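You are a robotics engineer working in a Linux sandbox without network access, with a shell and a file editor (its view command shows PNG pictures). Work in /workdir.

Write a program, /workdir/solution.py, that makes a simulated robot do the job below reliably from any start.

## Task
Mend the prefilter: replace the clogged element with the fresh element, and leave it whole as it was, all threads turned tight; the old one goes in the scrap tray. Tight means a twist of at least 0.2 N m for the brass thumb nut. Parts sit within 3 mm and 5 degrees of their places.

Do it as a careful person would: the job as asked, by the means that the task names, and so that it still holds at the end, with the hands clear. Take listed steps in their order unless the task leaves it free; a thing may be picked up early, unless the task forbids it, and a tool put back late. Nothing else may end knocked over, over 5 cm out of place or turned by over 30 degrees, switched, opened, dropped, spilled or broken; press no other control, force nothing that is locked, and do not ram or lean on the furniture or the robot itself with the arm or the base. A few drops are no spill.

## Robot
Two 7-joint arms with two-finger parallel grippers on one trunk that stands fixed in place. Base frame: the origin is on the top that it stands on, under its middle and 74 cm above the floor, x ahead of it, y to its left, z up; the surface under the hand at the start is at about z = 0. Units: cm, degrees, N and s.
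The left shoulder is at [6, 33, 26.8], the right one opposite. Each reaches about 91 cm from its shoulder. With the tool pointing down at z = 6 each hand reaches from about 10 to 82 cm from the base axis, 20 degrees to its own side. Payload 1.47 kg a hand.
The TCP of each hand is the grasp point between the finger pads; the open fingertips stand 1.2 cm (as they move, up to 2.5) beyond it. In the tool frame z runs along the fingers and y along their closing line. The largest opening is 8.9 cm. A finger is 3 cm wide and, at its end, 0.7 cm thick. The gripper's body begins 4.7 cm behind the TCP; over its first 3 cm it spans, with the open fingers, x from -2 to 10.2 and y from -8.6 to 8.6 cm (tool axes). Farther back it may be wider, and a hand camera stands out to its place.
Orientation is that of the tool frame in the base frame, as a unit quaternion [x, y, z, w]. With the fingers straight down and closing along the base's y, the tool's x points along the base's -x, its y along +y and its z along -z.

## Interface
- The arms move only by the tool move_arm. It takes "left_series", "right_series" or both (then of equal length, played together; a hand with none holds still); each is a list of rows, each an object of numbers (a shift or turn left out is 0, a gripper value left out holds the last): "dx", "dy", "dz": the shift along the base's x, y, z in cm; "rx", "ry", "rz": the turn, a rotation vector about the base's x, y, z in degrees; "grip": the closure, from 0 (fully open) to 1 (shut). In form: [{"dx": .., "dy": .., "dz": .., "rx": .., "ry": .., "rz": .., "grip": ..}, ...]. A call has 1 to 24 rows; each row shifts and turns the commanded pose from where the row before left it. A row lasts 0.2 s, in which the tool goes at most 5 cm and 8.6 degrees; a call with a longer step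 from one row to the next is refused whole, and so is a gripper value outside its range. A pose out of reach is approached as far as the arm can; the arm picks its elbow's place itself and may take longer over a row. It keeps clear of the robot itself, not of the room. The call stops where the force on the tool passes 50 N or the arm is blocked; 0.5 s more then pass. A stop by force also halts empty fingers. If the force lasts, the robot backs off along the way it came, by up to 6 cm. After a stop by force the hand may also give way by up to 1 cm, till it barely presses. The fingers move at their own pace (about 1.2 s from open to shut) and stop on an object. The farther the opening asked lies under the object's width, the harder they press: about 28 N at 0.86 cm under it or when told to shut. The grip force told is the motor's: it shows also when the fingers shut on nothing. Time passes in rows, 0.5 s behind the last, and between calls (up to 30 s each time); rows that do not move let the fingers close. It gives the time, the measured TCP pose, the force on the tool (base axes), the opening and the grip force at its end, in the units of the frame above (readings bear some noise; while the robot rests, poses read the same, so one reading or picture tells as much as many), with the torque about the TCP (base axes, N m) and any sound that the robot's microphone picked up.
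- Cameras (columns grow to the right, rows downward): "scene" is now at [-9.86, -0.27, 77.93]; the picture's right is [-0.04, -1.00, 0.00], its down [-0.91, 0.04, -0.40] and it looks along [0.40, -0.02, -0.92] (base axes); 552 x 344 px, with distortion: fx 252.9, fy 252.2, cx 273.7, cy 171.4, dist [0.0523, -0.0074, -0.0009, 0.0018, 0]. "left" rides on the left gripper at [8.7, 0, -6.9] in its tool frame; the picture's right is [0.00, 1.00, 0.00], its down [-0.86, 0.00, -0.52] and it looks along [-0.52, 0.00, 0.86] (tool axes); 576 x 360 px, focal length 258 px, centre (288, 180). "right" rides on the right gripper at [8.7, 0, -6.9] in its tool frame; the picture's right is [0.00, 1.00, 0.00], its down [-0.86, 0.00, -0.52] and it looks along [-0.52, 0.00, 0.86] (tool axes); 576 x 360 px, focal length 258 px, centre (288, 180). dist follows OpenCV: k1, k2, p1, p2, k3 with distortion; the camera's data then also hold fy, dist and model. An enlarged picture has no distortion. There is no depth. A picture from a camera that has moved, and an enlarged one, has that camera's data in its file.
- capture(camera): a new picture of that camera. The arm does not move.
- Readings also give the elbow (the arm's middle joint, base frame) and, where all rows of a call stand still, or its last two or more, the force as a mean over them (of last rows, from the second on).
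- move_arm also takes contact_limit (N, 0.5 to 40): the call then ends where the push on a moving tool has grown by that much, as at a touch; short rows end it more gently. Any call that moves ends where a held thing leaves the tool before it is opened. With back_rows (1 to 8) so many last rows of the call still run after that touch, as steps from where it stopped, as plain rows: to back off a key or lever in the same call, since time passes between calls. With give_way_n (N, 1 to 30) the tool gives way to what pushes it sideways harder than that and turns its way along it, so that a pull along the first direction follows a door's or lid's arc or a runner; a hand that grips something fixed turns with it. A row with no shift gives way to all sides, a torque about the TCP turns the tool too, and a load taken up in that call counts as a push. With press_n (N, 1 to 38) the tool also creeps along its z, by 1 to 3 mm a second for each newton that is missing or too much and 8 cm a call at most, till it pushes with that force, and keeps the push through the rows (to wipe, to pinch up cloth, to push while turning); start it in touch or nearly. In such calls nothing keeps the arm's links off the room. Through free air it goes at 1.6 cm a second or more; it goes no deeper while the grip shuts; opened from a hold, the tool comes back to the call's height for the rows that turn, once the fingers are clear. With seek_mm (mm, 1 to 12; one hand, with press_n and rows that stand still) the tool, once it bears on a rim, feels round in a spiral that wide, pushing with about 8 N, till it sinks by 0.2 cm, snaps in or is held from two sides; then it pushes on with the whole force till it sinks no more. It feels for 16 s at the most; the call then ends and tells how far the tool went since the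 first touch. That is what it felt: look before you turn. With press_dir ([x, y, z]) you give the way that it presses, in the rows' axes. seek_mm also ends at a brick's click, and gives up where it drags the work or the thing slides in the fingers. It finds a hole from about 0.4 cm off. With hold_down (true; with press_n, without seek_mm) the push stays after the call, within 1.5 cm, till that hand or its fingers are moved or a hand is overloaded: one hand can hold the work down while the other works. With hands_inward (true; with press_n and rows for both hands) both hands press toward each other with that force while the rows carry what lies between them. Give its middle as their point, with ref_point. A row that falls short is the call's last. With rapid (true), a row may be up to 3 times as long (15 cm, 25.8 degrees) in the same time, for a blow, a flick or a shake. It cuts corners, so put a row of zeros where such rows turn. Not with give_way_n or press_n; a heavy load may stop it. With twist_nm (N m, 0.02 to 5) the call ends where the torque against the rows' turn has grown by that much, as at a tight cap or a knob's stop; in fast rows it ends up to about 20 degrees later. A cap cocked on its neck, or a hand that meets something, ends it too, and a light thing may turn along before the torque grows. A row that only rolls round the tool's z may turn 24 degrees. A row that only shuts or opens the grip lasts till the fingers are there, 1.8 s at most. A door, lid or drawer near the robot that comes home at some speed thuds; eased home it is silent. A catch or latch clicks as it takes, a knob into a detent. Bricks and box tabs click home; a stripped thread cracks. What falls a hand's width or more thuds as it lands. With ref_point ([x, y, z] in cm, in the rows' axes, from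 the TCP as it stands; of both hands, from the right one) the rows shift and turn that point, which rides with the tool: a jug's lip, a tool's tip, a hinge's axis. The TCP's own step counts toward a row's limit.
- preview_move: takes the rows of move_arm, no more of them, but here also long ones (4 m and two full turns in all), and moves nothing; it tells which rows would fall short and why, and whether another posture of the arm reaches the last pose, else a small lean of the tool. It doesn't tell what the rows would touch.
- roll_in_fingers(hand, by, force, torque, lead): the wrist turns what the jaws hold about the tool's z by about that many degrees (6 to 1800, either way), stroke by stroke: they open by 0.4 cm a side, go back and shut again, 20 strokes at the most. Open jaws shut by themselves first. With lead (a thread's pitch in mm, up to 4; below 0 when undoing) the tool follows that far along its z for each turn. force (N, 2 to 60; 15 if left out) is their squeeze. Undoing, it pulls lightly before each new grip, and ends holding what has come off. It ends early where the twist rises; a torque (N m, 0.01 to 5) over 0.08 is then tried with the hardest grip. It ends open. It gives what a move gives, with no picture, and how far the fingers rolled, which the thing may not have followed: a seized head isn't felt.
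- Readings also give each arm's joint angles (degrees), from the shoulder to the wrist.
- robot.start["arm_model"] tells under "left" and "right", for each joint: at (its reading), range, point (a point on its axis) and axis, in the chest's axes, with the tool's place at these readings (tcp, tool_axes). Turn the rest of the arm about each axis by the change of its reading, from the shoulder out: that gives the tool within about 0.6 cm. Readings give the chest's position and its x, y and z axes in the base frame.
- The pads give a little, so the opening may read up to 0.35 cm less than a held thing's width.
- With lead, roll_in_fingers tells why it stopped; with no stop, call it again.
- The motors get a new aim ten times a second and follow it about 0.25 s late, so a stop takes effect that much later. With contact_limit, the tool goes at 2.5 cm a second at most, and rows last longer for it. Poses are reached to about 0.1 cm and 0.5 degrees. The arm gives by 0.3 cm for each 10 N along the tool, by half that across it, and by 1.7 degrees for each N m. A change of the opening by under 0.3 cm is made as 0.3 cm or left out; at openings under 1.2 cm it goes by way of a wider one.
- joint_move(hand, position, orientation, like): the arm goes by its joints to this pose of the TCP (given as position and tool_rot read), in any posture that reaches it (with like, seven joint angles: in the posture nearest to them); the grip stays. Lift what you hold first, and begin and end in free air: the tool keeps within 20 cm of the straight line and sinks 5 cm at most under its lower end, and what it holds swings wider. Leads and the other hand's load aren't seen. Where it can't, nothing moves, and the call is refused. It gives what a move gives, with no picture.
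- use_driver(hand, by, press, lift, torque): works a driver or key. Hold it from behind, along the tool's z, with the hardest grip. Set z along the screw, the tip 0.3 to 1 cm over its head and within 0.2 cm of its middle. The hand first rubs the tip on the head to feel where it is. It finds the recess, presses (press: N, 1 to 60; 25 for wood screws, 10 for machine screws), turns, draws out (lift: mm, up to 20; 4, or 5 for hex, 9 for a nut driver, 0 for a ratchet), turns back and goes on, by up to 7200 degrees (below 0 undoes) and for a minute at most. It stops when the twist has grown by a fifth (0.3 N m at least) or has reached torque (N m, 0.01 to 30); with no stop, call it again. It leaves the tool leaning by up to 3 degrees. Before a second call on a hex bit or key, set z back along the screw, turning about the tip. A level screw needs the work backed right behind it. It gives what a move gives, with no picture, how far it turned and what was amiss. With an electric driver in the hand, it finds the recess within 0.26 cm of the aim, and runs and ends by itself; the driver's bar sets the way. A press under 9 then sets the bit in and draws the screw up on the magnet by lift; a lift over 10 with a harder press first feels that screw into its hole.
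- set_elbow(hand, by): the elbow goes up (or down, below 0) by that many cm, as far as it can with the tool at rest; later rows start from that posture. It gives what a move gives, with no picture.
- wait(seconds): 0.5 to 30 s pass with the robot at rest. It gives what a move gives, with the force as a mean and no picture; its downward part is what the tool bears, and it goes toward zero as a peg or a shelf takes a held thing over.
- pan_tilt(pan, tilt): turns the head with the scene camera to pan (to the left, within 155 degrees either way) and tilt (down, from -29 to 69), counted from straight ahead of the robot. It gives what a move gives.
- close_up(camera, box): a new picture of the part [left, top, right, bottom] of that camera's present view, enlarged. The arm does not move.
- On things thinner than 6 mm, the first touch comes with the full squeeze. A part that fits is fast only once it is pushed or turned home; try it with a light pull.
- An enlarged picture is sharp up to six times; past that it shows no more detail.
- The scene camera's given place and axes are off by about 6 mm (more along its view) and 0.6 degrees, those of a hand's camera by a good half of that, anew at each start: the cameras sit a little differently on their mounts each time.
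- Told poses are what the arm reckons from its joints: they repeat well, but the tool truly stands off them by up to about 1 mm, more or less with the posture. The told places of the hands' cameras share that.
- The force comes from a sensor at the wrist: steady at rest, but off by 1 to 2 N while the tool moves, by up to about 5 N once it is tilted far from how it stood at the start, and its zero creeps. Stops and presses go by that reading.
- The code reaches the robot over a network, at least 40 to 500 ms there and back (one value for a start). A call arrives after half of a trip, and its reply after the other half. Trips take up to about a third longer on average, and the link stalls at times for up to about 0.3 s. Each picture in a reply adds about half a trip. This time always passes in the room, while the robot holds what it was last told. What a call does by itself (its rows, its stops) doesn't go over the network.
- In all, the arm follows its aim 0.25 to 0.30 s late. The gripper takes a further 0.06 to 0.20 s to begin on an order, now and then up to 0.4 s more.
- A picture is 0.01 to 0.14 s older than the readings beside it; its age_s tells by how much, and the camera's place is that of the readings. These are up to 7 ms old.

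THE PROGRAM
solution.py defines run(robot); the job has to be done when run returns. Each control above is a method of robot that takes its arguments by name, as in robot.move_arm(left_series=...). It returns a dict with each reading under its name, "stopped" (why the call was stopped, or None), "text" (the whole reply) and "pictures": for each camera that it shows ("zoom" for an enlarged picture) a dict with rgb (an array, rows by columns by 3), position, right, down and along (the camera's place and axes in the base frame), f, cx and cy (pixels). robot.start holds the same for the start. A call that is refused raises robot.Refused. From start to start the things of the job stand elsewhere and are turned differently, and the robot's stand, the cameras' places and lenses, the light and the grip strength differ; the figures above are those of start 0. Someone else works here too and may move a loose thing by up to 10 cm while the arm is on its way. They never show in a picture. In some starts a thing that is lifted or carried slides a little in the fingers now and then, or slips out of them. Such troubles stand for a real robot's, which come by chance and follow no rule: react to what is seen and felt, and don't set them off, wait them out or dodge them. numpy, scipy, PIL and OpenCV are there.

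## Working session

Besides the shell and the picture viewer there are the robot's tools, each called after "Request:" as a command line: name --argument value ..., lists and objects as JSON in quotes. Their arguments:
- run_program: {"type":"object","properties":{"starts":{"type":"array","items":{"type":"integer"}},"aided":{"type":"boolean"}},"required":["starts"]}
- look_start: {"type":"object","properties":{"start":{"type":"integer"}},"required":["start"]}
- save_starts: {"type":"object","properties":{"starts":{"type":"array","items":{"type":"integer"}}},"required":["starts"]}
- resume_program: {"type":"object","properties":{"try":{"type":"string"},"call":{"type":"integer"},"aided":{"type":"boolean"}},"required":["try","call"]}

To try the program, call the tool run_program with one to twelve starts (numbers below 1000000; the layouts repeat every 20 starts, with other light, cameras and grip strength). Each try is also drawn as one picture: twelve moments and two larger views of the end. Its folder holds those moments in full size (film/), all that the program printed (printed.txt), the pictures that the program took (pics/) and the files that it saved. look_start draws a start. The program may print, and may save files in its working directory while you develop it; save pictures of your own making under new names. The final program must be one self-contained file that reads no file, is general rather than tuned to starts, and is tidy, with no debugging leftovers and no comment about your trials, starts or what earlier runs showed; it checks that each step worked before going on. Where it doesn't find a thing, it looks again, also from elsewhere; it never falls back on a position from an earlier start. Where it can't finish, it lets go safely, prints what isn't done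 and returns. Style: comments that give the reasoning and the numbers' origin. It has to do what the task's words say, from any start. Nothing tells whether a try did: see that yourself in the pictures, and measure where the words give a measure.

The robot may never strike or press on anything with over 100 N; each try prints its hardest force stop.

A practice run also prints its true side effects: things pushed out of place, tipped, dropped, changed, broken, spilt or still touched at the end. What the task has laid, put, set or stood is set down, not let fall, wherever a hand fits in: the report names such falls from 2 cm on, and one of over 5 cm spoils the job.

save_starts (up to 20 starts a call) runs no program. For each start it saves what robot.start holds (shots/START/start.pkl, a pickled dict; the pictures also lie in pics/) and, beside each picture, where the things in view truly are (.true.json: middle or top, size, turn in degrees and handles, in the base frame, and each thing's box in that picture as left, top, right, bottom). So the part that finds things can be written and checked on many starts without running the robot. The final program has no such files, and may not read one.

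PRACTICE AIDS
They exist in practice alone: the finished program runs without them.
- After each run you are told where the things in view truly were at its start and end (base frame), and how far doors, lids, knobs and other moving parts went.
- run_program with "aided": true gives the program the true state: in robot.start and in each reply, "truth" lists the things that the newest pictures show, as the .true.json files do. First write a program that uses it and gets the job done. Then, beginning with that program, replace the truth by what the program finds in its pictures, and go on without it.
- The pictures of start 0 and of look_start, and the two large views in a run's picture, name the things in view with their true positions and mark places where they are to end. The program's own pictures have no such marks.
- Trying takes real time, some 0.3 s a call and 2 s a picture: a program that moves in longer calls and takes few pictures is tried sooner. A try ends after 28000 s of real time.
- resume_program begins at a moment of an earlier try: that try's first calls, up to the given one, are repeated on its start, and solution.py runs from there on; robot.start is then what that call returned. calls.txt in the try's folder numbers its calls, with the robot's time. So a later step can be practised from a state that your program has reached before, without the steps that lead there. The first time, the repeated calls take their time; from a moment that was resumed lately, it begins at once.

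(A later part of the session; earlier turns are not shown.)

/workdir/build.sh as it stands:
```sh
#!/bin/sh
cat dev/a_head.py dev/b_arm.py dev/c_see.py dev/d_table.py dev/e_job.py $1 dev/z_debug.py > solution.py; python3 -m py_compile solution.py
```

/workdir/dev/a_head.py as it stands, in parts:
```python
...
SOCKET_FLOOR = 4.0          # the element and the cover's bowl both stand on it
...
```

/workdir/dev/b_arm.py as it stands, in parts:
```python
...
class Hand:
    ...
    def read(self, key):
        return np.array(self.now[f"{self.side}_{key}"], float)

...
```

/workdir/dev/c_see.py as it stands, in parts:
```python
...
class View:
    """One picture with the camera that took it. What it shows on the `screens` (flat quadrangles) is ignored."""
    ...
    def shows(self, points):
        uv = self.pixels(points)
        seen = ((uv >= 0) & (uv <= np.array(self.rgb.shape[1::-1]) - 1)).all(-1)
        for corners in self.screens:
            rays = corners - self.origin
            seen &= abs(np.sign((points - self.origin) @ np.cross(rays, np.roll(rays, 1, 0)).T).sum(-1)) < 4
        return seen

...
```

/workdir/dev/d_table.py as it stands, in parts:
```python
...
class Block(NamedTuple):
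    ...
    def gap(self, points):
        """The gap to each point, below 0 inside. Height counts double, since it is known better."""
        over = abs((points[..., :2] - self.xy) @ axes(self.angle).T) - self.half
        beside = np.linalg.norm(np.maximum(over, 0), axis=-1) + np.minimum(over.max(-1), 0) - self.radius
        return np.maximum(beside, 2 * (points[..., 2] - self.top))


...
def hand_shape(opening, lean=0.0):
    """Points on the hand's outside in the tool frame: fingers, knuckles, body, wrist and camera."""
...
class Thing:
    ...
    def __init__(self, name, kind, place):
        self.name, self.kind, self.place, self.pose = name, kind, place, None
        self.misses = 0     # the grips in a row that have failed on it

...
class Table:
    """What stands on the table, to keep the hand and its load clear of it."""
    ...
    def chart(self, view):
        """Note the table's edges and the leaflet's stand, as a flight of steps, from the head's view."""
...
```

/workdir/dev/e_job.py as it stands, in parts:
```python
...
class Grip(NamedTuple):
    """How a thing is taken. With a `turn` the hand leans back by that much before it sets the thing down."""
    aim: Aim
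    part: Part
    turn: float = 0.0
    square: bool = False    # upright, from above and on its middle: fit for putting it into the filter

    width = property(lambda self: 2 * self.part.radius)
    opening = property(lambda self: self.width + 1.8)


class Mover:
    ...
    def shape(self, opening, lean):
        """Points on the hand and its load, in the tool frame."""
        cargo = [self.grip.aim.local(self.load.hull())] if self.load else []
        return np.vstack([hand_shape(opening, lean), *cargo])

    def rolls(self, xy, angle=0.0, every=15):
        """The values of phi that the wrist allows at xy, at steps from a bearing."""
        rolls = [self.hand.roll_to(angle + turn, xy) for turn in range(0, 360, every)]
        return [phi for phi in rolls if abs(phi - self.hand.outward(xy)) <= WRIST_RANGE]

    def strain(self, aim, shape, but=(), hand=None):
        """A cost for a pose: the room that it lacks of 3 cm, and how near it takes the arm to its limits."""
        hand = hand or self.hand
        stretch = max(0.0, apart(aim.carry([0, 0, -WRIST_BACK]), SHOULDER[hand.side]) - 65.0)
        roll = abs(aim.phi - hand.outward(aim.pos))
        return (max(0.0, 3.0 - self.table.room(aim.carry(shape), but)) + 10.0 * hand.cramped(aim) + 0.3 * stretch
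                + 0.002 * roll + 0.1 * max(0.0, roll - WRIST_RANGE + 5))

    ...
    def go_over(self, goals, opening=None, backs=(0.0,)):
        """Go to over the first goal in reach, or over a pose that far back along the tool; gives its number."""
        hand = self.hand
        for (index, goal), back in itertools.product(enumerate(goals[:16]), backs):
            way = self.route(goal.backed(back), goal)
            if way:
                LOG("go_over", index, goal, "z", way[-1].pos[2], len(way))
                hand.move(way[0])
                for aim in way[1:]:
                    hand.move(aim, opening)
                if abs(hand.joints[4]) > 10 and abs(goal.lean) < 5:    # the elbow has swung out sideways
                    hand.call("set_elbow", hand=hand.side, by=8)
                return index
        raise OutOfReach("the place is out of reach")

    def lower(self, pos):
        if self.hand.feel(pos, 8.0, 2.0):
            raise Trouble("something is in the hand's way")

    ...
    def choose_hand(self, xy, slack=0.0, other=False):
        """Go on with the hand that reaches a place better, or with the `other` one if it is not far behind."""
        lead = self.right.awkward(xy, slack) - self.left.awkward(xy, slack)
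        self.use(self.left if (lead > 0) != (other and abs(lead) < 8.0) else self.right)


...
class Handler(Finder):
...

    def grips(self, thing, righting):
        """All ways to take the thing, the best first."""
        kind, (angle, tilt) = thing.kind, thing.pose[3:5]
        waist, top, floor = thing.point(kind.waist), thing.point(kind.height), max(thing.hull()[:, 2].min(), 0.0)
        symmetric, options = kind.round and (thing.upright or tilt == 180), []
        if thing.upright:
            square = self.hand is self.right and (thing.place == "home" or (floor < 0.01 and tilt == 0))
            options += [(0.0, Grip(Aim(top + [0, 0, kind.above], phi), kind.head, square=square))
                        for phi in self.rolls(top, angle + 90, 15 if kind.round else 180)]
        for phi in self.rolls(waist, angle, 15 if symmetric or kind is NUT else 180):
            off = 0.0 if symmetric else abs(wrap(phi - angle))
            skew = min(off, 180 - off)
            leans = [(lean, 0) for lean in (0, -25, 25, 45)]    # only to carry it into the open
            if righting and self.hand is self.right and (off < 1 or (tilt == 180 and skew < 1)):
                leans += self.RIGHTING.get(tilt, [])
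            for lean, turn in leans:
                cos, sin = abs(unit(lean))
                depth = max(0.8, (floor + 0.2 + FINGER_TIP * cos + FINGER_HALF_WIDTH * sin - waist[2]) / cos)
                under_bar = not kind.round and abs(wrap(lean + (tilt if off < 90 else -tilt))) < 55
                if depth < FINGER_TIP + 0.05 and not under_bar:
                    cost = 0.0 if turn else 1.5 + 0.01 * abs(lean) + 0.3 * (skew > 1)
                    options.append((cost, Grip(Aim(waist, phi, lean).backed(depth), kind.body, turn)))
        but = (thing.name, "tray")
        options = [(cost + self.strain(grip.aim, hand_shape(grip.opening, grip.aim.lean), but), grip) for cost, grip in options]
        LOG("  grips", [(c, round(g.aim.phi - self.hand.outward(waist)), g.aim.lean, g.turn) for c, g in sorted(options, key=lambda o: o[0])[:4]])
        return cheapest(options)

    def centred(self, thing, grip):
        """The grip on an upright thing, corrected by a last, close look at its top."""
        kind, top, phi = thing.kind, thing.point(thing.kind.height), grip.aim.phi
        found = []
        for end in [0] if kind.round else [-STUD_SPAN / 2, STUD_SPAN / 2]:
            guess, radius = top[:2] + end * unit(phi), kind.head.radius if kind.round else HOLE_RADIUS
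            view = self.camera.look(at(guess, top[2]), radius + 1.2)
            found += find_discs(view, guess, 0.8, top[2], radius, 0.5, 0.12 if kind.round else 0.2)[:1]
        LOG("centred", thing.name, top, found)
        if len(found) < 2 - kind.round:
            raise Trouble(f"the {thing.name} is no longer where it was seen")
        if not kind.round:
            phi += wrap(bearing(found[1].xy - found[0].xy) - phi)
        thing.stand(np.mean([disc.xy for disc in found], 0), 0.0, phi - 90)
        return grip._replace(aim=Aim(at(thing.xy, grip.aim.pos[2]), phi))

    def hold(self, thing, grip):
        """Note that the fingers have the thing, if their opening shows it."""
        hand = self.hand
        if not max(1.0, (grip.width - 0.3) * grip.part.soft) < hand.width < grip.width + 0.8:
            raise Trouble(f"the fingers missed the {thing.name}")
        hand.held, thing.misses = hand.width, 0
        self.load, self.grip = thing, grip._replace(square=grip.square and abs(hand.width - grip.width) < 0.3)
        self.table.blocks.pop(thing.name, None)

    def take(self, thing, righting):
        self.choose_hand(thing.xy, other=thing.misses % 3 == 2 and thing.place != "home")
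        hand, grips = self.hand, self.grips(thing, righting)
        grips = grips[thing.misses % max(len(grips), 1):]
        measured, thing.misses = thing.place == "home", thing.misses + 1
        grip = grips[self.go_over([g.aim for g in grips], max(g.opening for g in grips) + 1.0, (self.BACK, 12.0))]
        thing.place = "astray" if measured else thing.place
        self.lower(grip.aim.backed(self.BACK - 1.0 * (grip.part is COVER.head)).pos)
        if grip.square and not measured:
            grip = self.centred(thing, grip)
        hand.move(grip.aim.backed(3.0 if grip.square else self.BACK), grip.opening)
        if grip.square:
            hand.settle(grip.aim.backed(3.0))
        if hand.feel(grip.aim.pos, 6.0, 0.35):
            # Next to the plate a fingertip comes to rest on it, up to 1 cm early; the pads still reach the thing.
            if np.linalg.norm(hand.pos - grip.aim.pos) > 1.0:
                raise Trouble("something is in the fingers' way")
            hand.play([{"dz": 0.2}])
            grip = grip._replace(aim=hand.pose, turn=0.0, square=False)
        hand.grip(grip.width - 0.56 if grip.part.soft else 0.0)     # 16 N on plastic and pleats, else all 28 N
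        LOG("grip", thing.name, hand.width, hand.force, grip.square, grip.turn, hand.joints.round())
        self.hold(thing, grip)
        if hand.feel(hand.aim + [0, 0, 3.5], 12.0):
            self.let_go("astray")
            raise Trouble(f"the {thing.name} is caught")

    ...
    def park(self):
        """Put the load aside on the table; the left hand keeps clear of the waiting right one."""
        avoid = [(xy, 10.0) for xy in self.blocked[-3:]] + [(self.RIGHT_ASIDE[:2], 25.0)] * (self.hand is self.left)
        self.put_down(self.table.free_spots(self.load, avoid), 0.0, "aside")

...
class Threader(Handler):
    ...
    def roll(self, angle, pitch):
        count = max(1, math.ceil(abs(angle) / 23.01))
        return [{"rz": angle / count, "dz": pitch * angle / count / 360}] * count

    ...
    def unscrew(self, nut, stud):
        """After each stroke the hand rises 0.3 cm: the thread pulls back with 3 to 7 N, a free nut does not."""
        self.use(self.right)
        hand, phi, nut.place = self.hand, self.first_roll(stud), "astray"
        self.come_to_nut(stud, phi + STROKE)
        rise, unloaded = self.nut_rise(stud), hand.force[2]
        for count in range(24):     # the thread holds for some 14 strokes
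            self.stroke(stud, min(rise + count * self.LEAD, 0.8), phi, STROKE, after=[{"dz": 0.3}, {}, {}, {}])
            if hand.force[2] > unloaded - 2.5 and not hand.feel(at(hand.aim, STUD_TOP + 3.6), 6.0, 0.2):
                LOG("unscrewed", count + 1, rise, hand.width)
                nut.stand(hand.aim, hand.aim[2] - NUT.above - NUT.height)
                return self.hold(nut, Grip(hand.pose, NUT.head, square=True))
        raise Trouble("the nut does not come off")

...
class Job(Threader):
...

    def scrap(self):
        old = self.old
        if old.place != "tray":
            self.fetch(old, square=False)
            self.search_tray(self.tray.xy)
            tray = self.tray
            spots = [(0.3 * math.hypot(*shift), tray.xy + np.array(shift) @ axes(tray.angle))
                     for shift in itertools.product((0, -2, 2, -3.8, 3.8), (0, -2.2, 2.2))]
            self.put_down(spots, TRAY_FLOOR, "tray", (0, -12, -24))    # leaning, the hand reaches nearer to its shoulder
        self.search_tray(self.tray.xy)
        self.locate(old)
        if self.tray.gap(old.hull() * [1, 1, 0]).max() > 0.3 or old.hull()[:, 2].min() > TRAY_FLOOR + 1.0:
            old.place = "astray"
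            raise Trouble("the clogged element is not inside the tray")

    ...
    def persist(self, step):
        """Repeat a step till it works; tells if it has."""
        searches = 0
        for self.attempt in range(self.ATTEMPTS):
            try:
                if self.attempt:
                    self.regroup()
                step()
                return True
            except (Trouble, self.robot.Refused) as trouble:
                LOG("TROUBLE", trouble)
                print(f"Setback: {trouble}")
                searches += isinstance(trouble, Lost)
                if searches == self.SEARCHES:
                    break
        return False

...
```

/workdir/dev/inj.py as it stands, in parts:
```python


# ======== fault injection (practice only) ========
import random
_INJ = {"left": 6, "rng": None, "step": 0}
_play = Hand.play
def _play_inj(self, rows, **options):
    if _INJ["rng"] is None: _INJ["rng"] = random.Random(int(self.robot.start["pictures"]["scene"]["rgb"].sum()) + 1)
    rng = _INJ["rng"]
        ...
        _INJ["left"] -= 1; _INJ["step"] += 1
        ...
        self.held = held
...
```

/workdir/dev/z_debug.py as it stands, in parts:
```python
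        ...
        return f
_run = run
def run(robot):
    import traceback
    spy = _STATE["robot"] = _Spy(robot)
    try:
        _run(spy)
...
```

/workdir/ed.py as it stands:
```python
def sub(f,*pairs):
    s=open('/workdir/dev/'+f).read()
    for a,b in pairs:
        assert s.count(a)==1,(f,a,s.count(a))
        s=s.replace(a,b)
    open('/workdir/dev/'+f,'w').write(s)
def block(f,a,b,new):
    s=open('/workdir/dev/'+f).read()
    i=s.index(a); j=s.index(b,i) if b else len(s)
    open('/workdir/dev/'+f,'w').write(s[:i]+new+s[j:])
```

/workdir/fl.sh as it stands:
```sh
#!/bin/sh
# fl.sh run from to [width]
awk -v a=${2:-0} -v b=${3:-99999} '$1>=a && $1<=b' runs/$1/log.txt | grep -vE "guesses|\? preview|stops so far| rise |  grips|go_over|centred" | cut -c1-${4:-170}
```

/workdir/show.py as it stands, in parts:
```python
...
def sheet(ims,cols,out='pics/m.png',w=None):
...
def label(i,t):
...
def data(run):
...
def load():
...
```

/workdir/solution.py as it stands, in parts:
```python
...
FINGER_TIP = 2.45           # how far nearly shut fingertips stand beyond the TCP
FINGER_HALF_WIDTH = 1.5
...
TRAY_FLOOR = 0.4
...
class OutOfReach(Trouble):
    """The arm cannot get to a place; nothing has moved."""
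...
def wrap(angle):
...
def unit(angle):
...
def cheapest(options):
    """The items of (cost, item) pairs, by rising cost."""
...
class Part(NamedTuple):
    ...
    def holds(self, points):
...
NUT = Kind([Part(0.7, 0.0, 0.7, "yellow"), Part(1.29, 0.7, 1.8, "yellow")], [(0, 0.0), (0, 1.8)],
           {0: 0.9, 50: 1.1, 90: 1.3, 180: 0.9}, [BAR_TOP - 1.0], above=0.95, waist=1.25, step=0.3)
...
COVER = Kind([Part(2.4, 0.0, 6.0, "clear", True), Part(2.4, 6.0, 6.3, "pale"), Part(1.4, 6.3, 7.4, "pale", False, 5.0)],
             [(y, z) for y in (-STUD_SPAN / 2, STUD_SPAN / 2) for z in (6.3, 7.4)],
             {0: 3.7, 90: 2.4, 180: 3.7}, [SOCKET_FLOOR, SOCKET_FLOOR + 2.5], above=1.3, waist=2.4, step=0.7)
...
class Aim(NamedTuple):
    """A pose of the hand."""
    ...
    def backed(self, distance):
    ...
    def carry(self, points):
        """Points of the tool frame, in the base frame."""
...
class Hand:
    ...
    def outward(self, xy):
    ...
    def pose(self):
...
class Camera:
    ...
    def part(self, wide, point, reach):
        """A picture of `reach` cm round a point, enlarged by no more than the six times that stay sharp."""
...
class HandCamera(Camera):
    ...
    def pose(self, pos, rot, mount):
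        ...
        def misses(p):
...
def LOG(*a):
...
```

```bash
cd /workdir; head -5 runs/028_start10/log.txt; cat > t1.py <<'E'
from show import *
g=load(); globals().update(g)
D=data('028_start10'); tb=Table(); tb.chart(View(D[0][1],tb.screens)); ims=[]
for c,p,T in D[2:12]:
    v=View(p,tb.screens); h,w=v.rgb.shape[:2]
    u,vv=np.meshgrid(np.arange(w),np.arange(h)); rays=np.stack([(u-v.centre[0])/v.focus[0],(vv-v.centre[1])/v.focus[1],np.ones_like(u)],-1)@v.axes
    m=v.shows(v.origin+10*rays); im=v.rgb.copy(); im[~m]=im[~m]*[1,.5,1]; ims.append(label(im,c))
sheet(ims,5,w=300)
E
python3 t1.py
```

```text
   3    7.8 DONE move the left arm away
   8   16.4 leaflet [58.00 14.30 -148.20]
  29   48.1 studs ([30.20 13.94] [36.99 20.69]) 0.02 6 [0.48 0.17 -0.04 -0.10 -0.42 -0.20] 9.58
  29   48.1 TROUBLE the sightings of the nuts disagree
  36   58.2 leaflet [58.00 14.30 -148.20]
```

View /workdir/pics/m.png

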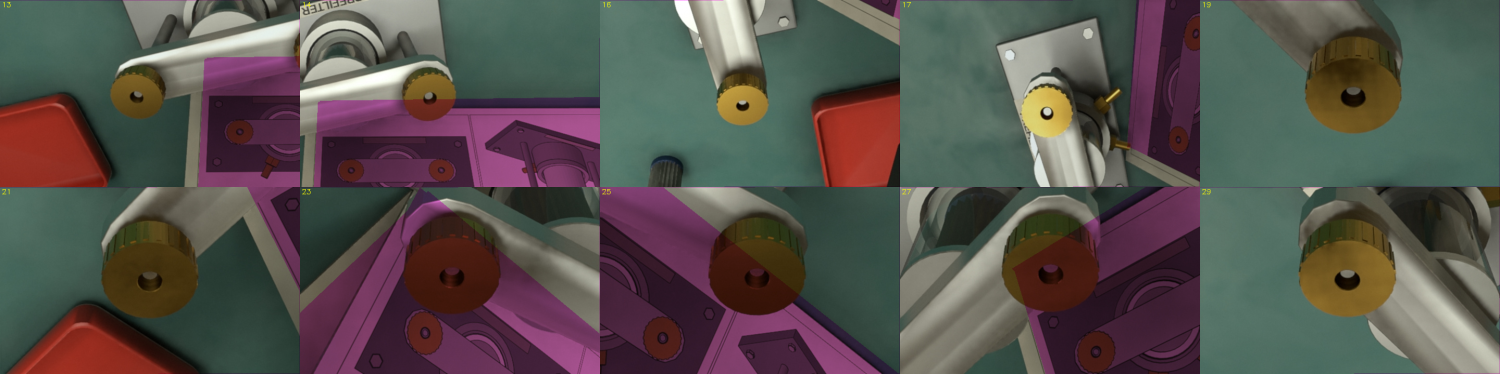

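```bash
cd /workdir; cat > e1.py <<'E'
from ed import *
sub('c_see.py',('''        for corners in self.screens:
            rays = corners - self.origin
            seen &= abs(np.sign((points - self.origin) @ np.cross(rays, np.roll(rays, 1, 0)).T).sum(-1)) < 4
''','''        for corners in self.screens:    # for a point high over the table they are mere background
            rays = corners - self.origin
            sides = np.sign((points - self.origin) @ np.cross(rays, np.roll(rays, 1, 0)).T)
            seen &= (abs(sides.sum(-1)) < 4) | (points[..., 2] > SOCKET_FLOOR)
'''))
E
python3 e1.py; ./build.sh dev/inj.py
```

```text
(no output)
```

Request:
run_program --starts '[10,1]' --aided true

```text
start 10: the program ran to its end; ended at 1102 s after 506 calls; force stops 0; side effects: sf clogged was dropped, not set down; picture: runs/029_start10/film.png
truly, at the start (base frame, cm): fresh element middle [11.3, 10.2, 2.5], turned 146.0 degrees; filter cover middle [33.6, 17.3, 7.7], turned -135.0 degrees; brass thumb nut middle [37.0, 20.7, 12.3], turned -135.0 degrees; brass thumb nut middle [30.2, 13.9, 12.3], turned -135.0 degrees; clogged element middle [33.6, 17.3, 6.5], turned -135.0 degrees; scrap top [24.4, -4.6, 0.4], turned -135.0 degrees; leaflet middle [56.4, 13.6, 13.3], turned -149.0 degrees; scrap tray middle [24.4, -4.6, 1.1], turned -135.0 degrees
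truly, at the end (base frame, cm): fresh element middle [11.3, 10.2, 2.5], turned 146.0 degrees; filter cover middle [37.1, -13.6, 3.7], turned -178.0 degrees; brass thumb nut middle [27.5, 27.5, 1.3], turned -146.0 degrees; brass thumb nut middle [20.5, 9.0, 0.9], turned 164.0 degrees; clogged element middle [25.4, 0.0, 2.0], turned 130.0 degrees; scrap top [24.2, -3.5, 0.4], turned -133.0 degrees; scrap tray middle [24.2, -3.5, 1.1], turned -133.0 degrees
Setback: it slipped out of the fingers
Setback: it slipped out of the fingers
Setback: it slipped out of the fingers
Setback: it slipped out of the fingers
Setback: it slipped out of the fingers
Setback: something is in the fingers' way
Setback: something is in the fingers' way
Setback: something is in the fingers' way
Setback: the place is out of reach
Setback: something is in the fingers' way
Setback: something is in the fingers' way
Setback: something is in the fingers' way
Setback: the place is out of reach
Setback: something is in the fingers' way
Setback: something is in the fingers' way
Not done: put the clogged element in the tray; fit the fresh element; fit the cover; fit the first nut; fit the second nut; tighten the nuts; see that the clogged element is still in the tray.

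start 1: the program ran to its end; ended at 404 s after 270 calls; force stops 0; side effects: none; picture: runs/029_start1/film.png
truly, at the start (base frame, cm): fresh element middle [19.2, 19.4, 2.5], turned 123.0 degrees; filter cover middle [26.5, 10.2, 7.7], turned -135.0 degrees; brass thumb nut middle [29.9, 13.6, 12.3], turned -135.0 degrees; brass thumb nut middle [23.1, 6.9, 12.3], turned -135.0 degrees; clogged element middle [26.5, 10.2, 6.5], turned -135.0 degrees; scrap top [17.3, -11.7, 0.4], turned -135.0 degrees; scrap tray middle [17.3, -11.7, 1.1], turned -135.0 degrees; leaflet middle [66.2, 17.5, 13.3], turned -120.0 degrees
truly, at the end (base frame, cm): fresh element middle [19.2, 19.4, 2.5], turned 123.0 degrees; filter cover middle [26.5, 10.3, 7.7], turned -135.0 degrees; brass thumb nut middle [29.9, 13.6, 12.3], turned -135.0 degrees; brass thumb nut middle [65.1, -7.0, 1.3], turned -135.0 degrees; clogged element middle [26.5, 10.2, 6.5], turned -135.0 degrees; scrap top [17.3, -11.7, 0.4], turned -135.0 degrees; scrap tray middle [17.3, -11.7, 1.1], turned -135.0 degrees
Setback: it slipped out of the fingers
Setback: the first nut is not in sight
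Setback: the first nut is not in sight
Setback: the first nut is not in sight
Not done: take the first nut off; take the second nut off; take the cover off; put the clogged element in the tray; fit the fresh element; fit the cover; fit the first nut; fit the second nut; tighten the nuts; see that the clogged element is still in the tray.
```

```bash
cd /workdir; python3 sm.py 029
```

```text
== 029_start1  265  398.0 Not done: take the first nut off; take the second nut off; take the co
||
  72 DROP(26,3,18) ex.00!(26,3,0.9,t0) ex.00t94 ex.00!(21,20,1.1,t50) ex.30!(32,8,4.8,t90) [124 the first nut is not in sight] ex.15!(26,12,11.7,t90) ex.00t94 ex.18!(30,11,13.7,t79) ex.23!(22,6,3.7,t90) ex.00!(20,20,0.9,t0) ex.00!(17,19,1.1,t50) ex.00!(5,27,1.3,t90) [205 the first nut is not in sight] ex.18!(27,9,12.1,t79) ex.00t94 ex.00!(21,4,1.3,t90) ex.24!(28,10,11.5,t55) ex.00!(21,20,1.1,t50) [265 the first nut is not in sight]
== 029_start10  497 1087.4 Not done: put the clogged element in the tray; fit the fresh element; 
||p | 
  118 DROP(25,25,14) ex.00!(25,25,0.9,t0) ex.75t90 g pL | G 
  178 DROP(34,17,27) ex.57 ex.64 ex.58 g 
  223 DROP(37,-13,12) ex.78 G p | G 
  276 DROP(24,-5,16) ex.71t67 ex.70t67 g <299 stopped in row 8 (right hand): the held thing left the tool; the> ex.73t89 ex.74t89 [323 something is in the fingers' way] ex.74t89 [340 something is in the fingers' way] ex.74t89 [366 something is in the fingers' way] ex.72t89 [382 the place is out of reach] ex.74t89 [398 something is in the fingers' way] ex.74t89 [421 something is in the fingers' way] ex.71t89 [442 something is in the fingers' way] ex.74t89 [457 the place is out of reach] ex.75t89 [479 something is in the fingers' way] ex.72t89 [497 something is in the fingers' way]
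```

```bash
cd /workdir; cat > e1.py <<'E'
from ed import *
sub('e_job.py',
('''    aim: Aim
    part: Part
    turn''','''    aim: Aim
    width: float
    soft: bool
    turn'''),
('''    width = property(lambda self: 2 * self.part.radius)
''',''),
("enumerate(goals[:16])","enumerate(goals[:30])"),
("(grip.width - 0.3) * grip.part.soft","(grip.width - 0.3) * grip.soft"),
("hand.held, thing.misses = hand.width, 0","hand.held, thing.misses = hand.width, []"),
("if grip.part.soft else 0.0","if grip.soft else 0.0"),
("Grip(hand.pose, NUT.head, square=True)","Grip(hand.pose, 2 * NUT.head.radius, False, square=True)"),
('''        self.choose_hand(thing.xy, other=thing.misses % 3 == 2 and thing.place != "home")
        hand, grips = self.hand, self.grips(thing, righting)
        grips = grips[thing.misses % max(len(grips), 1):]
        measured, thing.misses = thing.place == "home", thing.misses + 1
        grip = grips[self.go_over([g.aim for g in grips], max(g.opening for g in grips) + 1.0, (self.BACK, 12.0))]
        thing.place = "astray" if measured else thing.place
        self.lower(grip.aim.backed(self.BACK - 1.0 * (grip.part is COVER.head)).pos)
''','''        measured = thing.place == "home"
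        self.choose_hand(thing.xy, other=self.attempt % 4 == 3 and bool(thing.misses) and not measured)
        hand, grips = self.hand, self.grips(thing, righting)
        thing.misses.append(grips[0].aim)
        grip = grips[self.go_over([g.aim for g in grips], grips[0].opening + 1.0, (self.BACK, 12.0))]
        thing.misses[-1], thing.place = grip.aim, "astray" if measured else thing.place
        self.lower(grip.aim.backed(self.BACK - 1.0 * (grip.square and thing.kind is COVER)).pos)  # to see both its holes
'''),
('''        if old.place != "tray":
''','''        if len(old.misses) > 2 and self.in_tray(old):   # it fell in by itself, and lies where no fingers fit
            old.place = "tray"
        if old.place != "tray":
'''),
('''        if self.tray.gap(old.hull() * [1, 1, 0]).max() > 0.3 or old.hull()[:, 2].min() > TRAY_FLOOR + 1.0:
''','''        if not self.in_tray(old):
'''),
('''    def scrap(self):''','''    def in_tray(self, thing):
        hull = thing.hull()
        return self.tray.gap(hull * [1, 1, 0]).max() < 0.3 and hull[:, 2].min() < TRAY_FLOOR + 1.0

    def scrap(self):'''),
)
block('e_job.py','    def grips(self','    def centred(','''    def holds(self, thing, righting):
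        """All ways to take the thing, each with a cost. Those that only carry it into the open cost more."""
        kind, (angle, tilt), right = thing.kind, thing.pose[3:5], self.hand is self.right
        top, floor = thing.point(kind.height), max(thing.hull()[:, 2].min(), 0.0)
        symmetric = kind.round and (thing.upright or tilt == 180)

        def around(point, phi, lean, aside=0.0):
            """The aim whose pads get round this point, while the fingertips stay 0.2 cm over the floor."""
            cos, sin = abs(unit(lean))
            aim = Aim(Aim(point, phi, lean).carry([aside, 0, 0]), phi, lean)
            depth = max(0.8, (floor + 0.2 + FINGER_TIP * cos + FINGER_HALF_WIDTH * sin - aim.pos[2]) / cos)
            return [aim.backed(depth)] if depth < FINGER_TIP + 0.05 else []

        if thing.upright:
            square = right and (thing.place == "home" or (floor < 0.01 and tilt == 0))
            for phi in self.rolls(top, angle + 90, 15 if kind.round else 180):
                yield 0.0, Grip(Aim(top + [0, 0, kind.above], phi), 2 * kind.head.radius, kind.head.soft, square=square)
        for phi in self.rolls(top, angle, 15 if symmetric or kind is NUT else 90 if kind.round else 180):
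            off = 0.0 if symmetric else abs(wrap(phi - angle))
            skew = min(off, 180 - off)
            endwise = kind is not NUT and skew > 45
            point = thing.point(kind.height / 2 if endwise else kind.waist)
            grip = Grip(None, kind.height if endwise else 2 * kind.body.radius, kind.body.soft)
            ways = list(itertools.product((0, -25, 25, 45), [0], (0.0, -1.0, 1.0) if kind.round else [0.0]))
            if righting and right and (off < 1 or (tilt == 180 and skew < 1)):
                ways += [(lean, turn, 0.0) for lean, turn in self.RIGHTING.get(tilt, [])]
            for lean, turn, aside in ways:
                under_bar = not kind.round and abs(wrap(lean + (tilt if off < 90 else -tilt))) < 55
                cost = 0.0 if turn else 1.5 + 0.01 * abs(lean) + 0.3 * (skew > 1) + 0.5 * abs(aside)
                yield from ((cost, grip._replace(aim=aim, turn=turn)) for aim in around(point, phi, lean, aside) if not under_bar)

    def grips(self, thing, righting):
        """The ways to take the thing, the best first; those like one that has just failed come later."""
        options = [(cost + self.strain(grip.aim, hand_shape(grip.opening, grip.aim.lean), (thing.name, "tray"))
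                    + sum(abs(grip.aim.phi - miss.phi) < 35 and abs(grip.aim.lean - miss.lean) < 30 for miss in thing.misses), grip)
                   for cost, grip in self.holds(thing, righting)]
        LOG("  grips", [(c, round(g.aim.phi - self.hand.outward(thing.xy)), g.aim.lean, g.turn) for c, g in sorted(options, key=lambda o: o[0])[:4]])
        if not options:
            raise OutOfReach(f"there is no way to grip the {thing.name}")
        return cheapest(options)

''')
sub('d_table.py',("        self.misses = 0     # the grips in a row that have failed on it","        self.misses = []    # the aims of the grips that have failed on it since it was last held"))
E
python3 e1.py; ./build.sh dev/inj.py; grep -n "\.part\b" solution.py; ./fl.sh 029_start10 118 175 200; grep -E "guesses" runs/029_start1/log.txt | sed -n 1,8p | cut -c1-200
```

```text
684:            view = self.part(self.wide, point, reach)
702:        return self.part(self.lens.placed(*pose), point, reach).placed(*pose)
 118  316.9    ! move_arm heard: thud
 118  316.9 INJECT [25.08 25.45 13.87] 0.18
 119  318.5 TROUBLE it slipped out of the fingers
 127  330.2 examine second nut right 0.00 [25.08 25.45 0.90 0.00 0.00 0.00] (TRUE (37.20 30.70 1.30) -118.00 90) ()
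 141  353.5 examine second nut right 0.75 [37.07 30.75 1.38 152.55 90.00 0.00] (TRUE (37.20 30.70 1.30) -118.00 90) ((0.75 90) (0.68 39) (0.68 0) (0.68 50) (0.67 50) (0.66 39) (0.64 169))
 156  384.7 grip second nut 1.79 [0.30 -0.10 -0.10] False 0 [-16.00 -4.00 21.00 162.00 4.00 22.00 63.00]
 162  403.6 put_down second nut left [29.50 28.50 1.29] 0.05 44.40 0 [-1.00 -18.00 16.00 176.00 13.00 22.00 36.00] 4.28
 164  408.2 DONE take the second nut off
 175  431.3 grip cover 2.82 [-0.40 0.30 -0.20] True 0.00 [49.00 26.00 14.00 100.00 -8.00 55.00 21.00]
  35   47.6   guesses fresh element [28.00 6.00] 26.00 ((0.68 [19.20 19.30 2.50 0.00 0.00]) (0.41 [20.00 19.80 1.60 212.30 90.00]) (0.39 [19.40 19.30 1.60 35.40 90.00]))
  80  166.8   guesses first nut [26.49 3.34] 2.31 ((0.25 [27.90 5.60 1.30 330.00 90.00]) (0.22 [28.60 5.10 1.10 195.00 50.00]) (0.21 [27.70 5.50 1.10 30.00 50.00]))
  80  166.8   guesses first nut [26.49 3.34] 2.31 ((0.20 [27.20 5.60 1.30 45.00 90.00]) (0.20 [24.70 2.80 1.30 315.00 90.00]) (0.18 [27.20 5.60 1.10 120.00 50.00]))
  86  173.2   guesses first nut [64.59 -7.14] 5.00 ((0.64 [64.80 -7.20 1.30 315.00 90.00]) (0.63 [65.30 -7.50 1.10 165.00 50.00]) (0.61 [65.30 -7.40 1.30 180.00 90.00]))
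  91  177.5   guesses first nut [64.79 -7.24] 2.31 ()
  91  177.5   guesses first nut [64.79 -7.24] 2.31 ()
  94  183.1   guesses first nut [26.49 3.34] 14.00 ((0.36 [29.30 9.30 1.30 135.00 90.00]) (0.30 [26.50 10.20 11.70 315.00 90.00]) (0.29 [26.30 10.20 11.70 315.00 90.00]))
  99  189.2   guesses first nut [28.00 6.00] 26.00 ((0.51 [20.80 20.20 1.10 225.00 50.00]) (0.50 [20.40 20.30 0.90 0.00 0.00]) (0.49 [20.90 19.90 1.10 180.00 50.00]))
```

```bash
cd /workdir; sed -i 's/(self.RIGHT_ASIDE\[:2\], 25.0)/(self.RIGHT_ASIDE[:2], 19.0)/' dev/e_job.py; sed -i 's/print(f"Setback: {trouble}")/print(f"Setback: {trouble}")/' dev/e_job.py; python3 - <<'E'
s=open('/workdir/dev/z_debug.py').read()
s=s.replace("_run = run\n","_run = run\n_print = print\ndef print(t):\n    if not t.startswith('Setback'): _print(t[:110])\n")
open('/workdir/dev/z_debug.py','w').write(s)
E
./build.sh dev/inj.py
```

```text
(no output)
```

Request:
run_program --starts '[10,15,12,3]' --aided true

```text
start 10: the program ran to its end; ended at 3958 s after 1742 calls; force stops 0; side effects: none; picture: runs/030_start10/film.png
truly, at the start (base frame, cm): fresh element middle [11.3, 10.2, 2.5], turned 146.0 degrees; filter cover middle [33.6, 17.3, 7.7], turned -135.0 degrees; brass thumb nut middle [37.0, 20.7, 12.3], turned -135.0 degrees; brass thumb nut middle [30.2, 13.9, 12.3], turned -135.0 degrees; clogged element middle [33.6, 17.3, 6.5], turned -135.0 degrees; scrap top [24.4, -4.6, 0.4], turned -135.0 degrees; leaflet middle [56.4, 13.6, 13.3], turned -149.0 degrees; scrap tray middle [24.4, -4.6, 1.1], turned -135.0 degrees
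truly, at the end (base frame, cm): 
Not done: fit the fresh element; fit the cover; fit the first nut; fit the second nut; tighten the nuts; see t

start 15: the program ran to its end; ended at 3573 s after 1620 calls; force stops 0; side effects: none; picture: runs/030_start15/film.png
truly, at the start (base frame, cm): fresh element middle [19.3, 12.0, 2.5], turned -70.0 degrees; filter cover middle [23.0, 6.7, 7.7], turned -135.0 degrees; brass thumb nut middle [26.4, 10.1, 12.3], turned -135.0 degrees; brass thumb nut middle [19.6, 3.3, 12.3], turned -135.0 degrees; clogged element middle [23.0, 6.7, 6.5], turned -135.0 degrees; scrap top [13.8, -15.2, 0.4], turned -135.0 degrees; leaflet middle [49.8, 6.3, 13.3], turned -130.0 degrees
truly, at the end (base frame, cm): fresh element middle [23.0, 6.8, 6.5], turned -141.0 degrees; filter cover middle [43.6, -18.4, 2.4], turned -50.0 degrees; brass thumb nut middle [29.5, 24.0, 1.3], turned -96.0 degrees; brass thumb nut middle [37.1, 16.5, 0.9], turned 41.0 degrees; clogged element middle [14.0, -15.4, 2.0], turned 112.0 degrees; scrap top [13.8, -15.2, 0.4], turned -135.0 degrees; leaflet middle [49.8, 6.3, 13.3], turned -130.0 degrees; scrap tray middle [13.8, -15.2, 1.1], turned -135.0 degrees
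Not done: fit the cover; fit the first nut; fit the second nut; tighten the nuts; see that the clogged element

start 12: the program ran to its end; ended at 495 s after 280 calls; force stops 0; side effects: sf nut on the floor; picture: runs/030_start12/film.png
truly, at the start (base frame, cm): fresh element middle [12.1, 1.3, 2.5], turned 31.0 degrees; filter cover middle [26.5, 10.3, 7.7], turned -135.0 degrees; brass thumb nut middle [29.9, 13.6, 12.3], turned -135.0 degrees; brass thumb nut middle [23.1, 6.9, 12.3], turned -135.0 degrees; clogged element middle [26.5, 10.3, 6.5], turned -135.0 degrees; scrap top [17.3, -11.7, 0.4], turned -135.0 degrees; leaflet middle [51.0, 1.1, 13.3], turned -138.0 degrees; scrap tray middle [17.3, -11.7, 1.1], turned -135.0 degrees
truly, at the end (base frame, cm): fresh element middle [12.1, 1.3, 2.5], turned 31.0 degrees; filter cover middle [26.5, 10.3, 7.7], turned -135.0 degrees; brass thumb nut middle [64.4, 68.3, -73.1], turned 34.0 degrees; brass thumb nut middle [38.6, 19.7, 0.9], turned -130.0 degrees; clogged element middle [26.5, 10.3, 6.5], turned -135.0 degrees; scrap top [17.3, -11.7, 0.4], turned -135.0 degrees; leaflet middle [51.0, 1.1, 13.3], turned -138.0 degrees; scrap tray middle [17.3, -11.7, 1.1], turned -135.0 degrees
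Not done: take the second nut off; take the cover off; put the clogged element in the tray; fit the fresh elem

start 3: the program ran to its end; ended at 2571 s after 1361 calls; force stops 0; side effects: sf clogged was dropped, not set down; pressed on wall side with the arm or base; picture: runs/030_start3/film.png
truly, at the start (base frame, cm): fresh element middle [32.2, 0.4, 2.5], turned -172.0 degrees; filter cover middle [26.5, 10.2, 7.7], turned -135.0 degrees; brass thumb nut middle [29.9, 13.6, 12.3], turned -135.0 degrees; brass thumb nut middle [23.1, 6.9, 12.3], turned -135.0 degrees; clogged element middle [26.5, 10.2, 6.5], turned -135.0 degrees; scrap top [17.3, -11.7, 0.4], turned -135.0 degrees; leaflet middle [55.4, 2.8, 13.3], turned -135.0 degrees; scrap tray middle [17.3, -11.7, 1.1], turned -135.0 degrees
truly, at the end (base frame, cm): fresh element middle [26.5, 10.2, 6.5], turned 133.0 degrees; filter cover middle [28.0, 22.8, 2.4], turned -50.0 degrees; brass thumb nut middle [41.7, 12.0, 0.9], turned -67.0 degrees; brass thumb nut middle [38.6, 19.7, 0.9], turned -126.0 degrees; clogged element middle [17.0, -11.2, 2.0], turned 46.0 degrees; scrap top [17.3, -11.7, 0.4], turned -135.0 degrees; scrap tray middle [17.3, -11.7, 1.1], turned -135.0 degrees
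Not done: fit the cover; fit the first nut; fit the second nut; tighten the nuts; see that the clogged element
```

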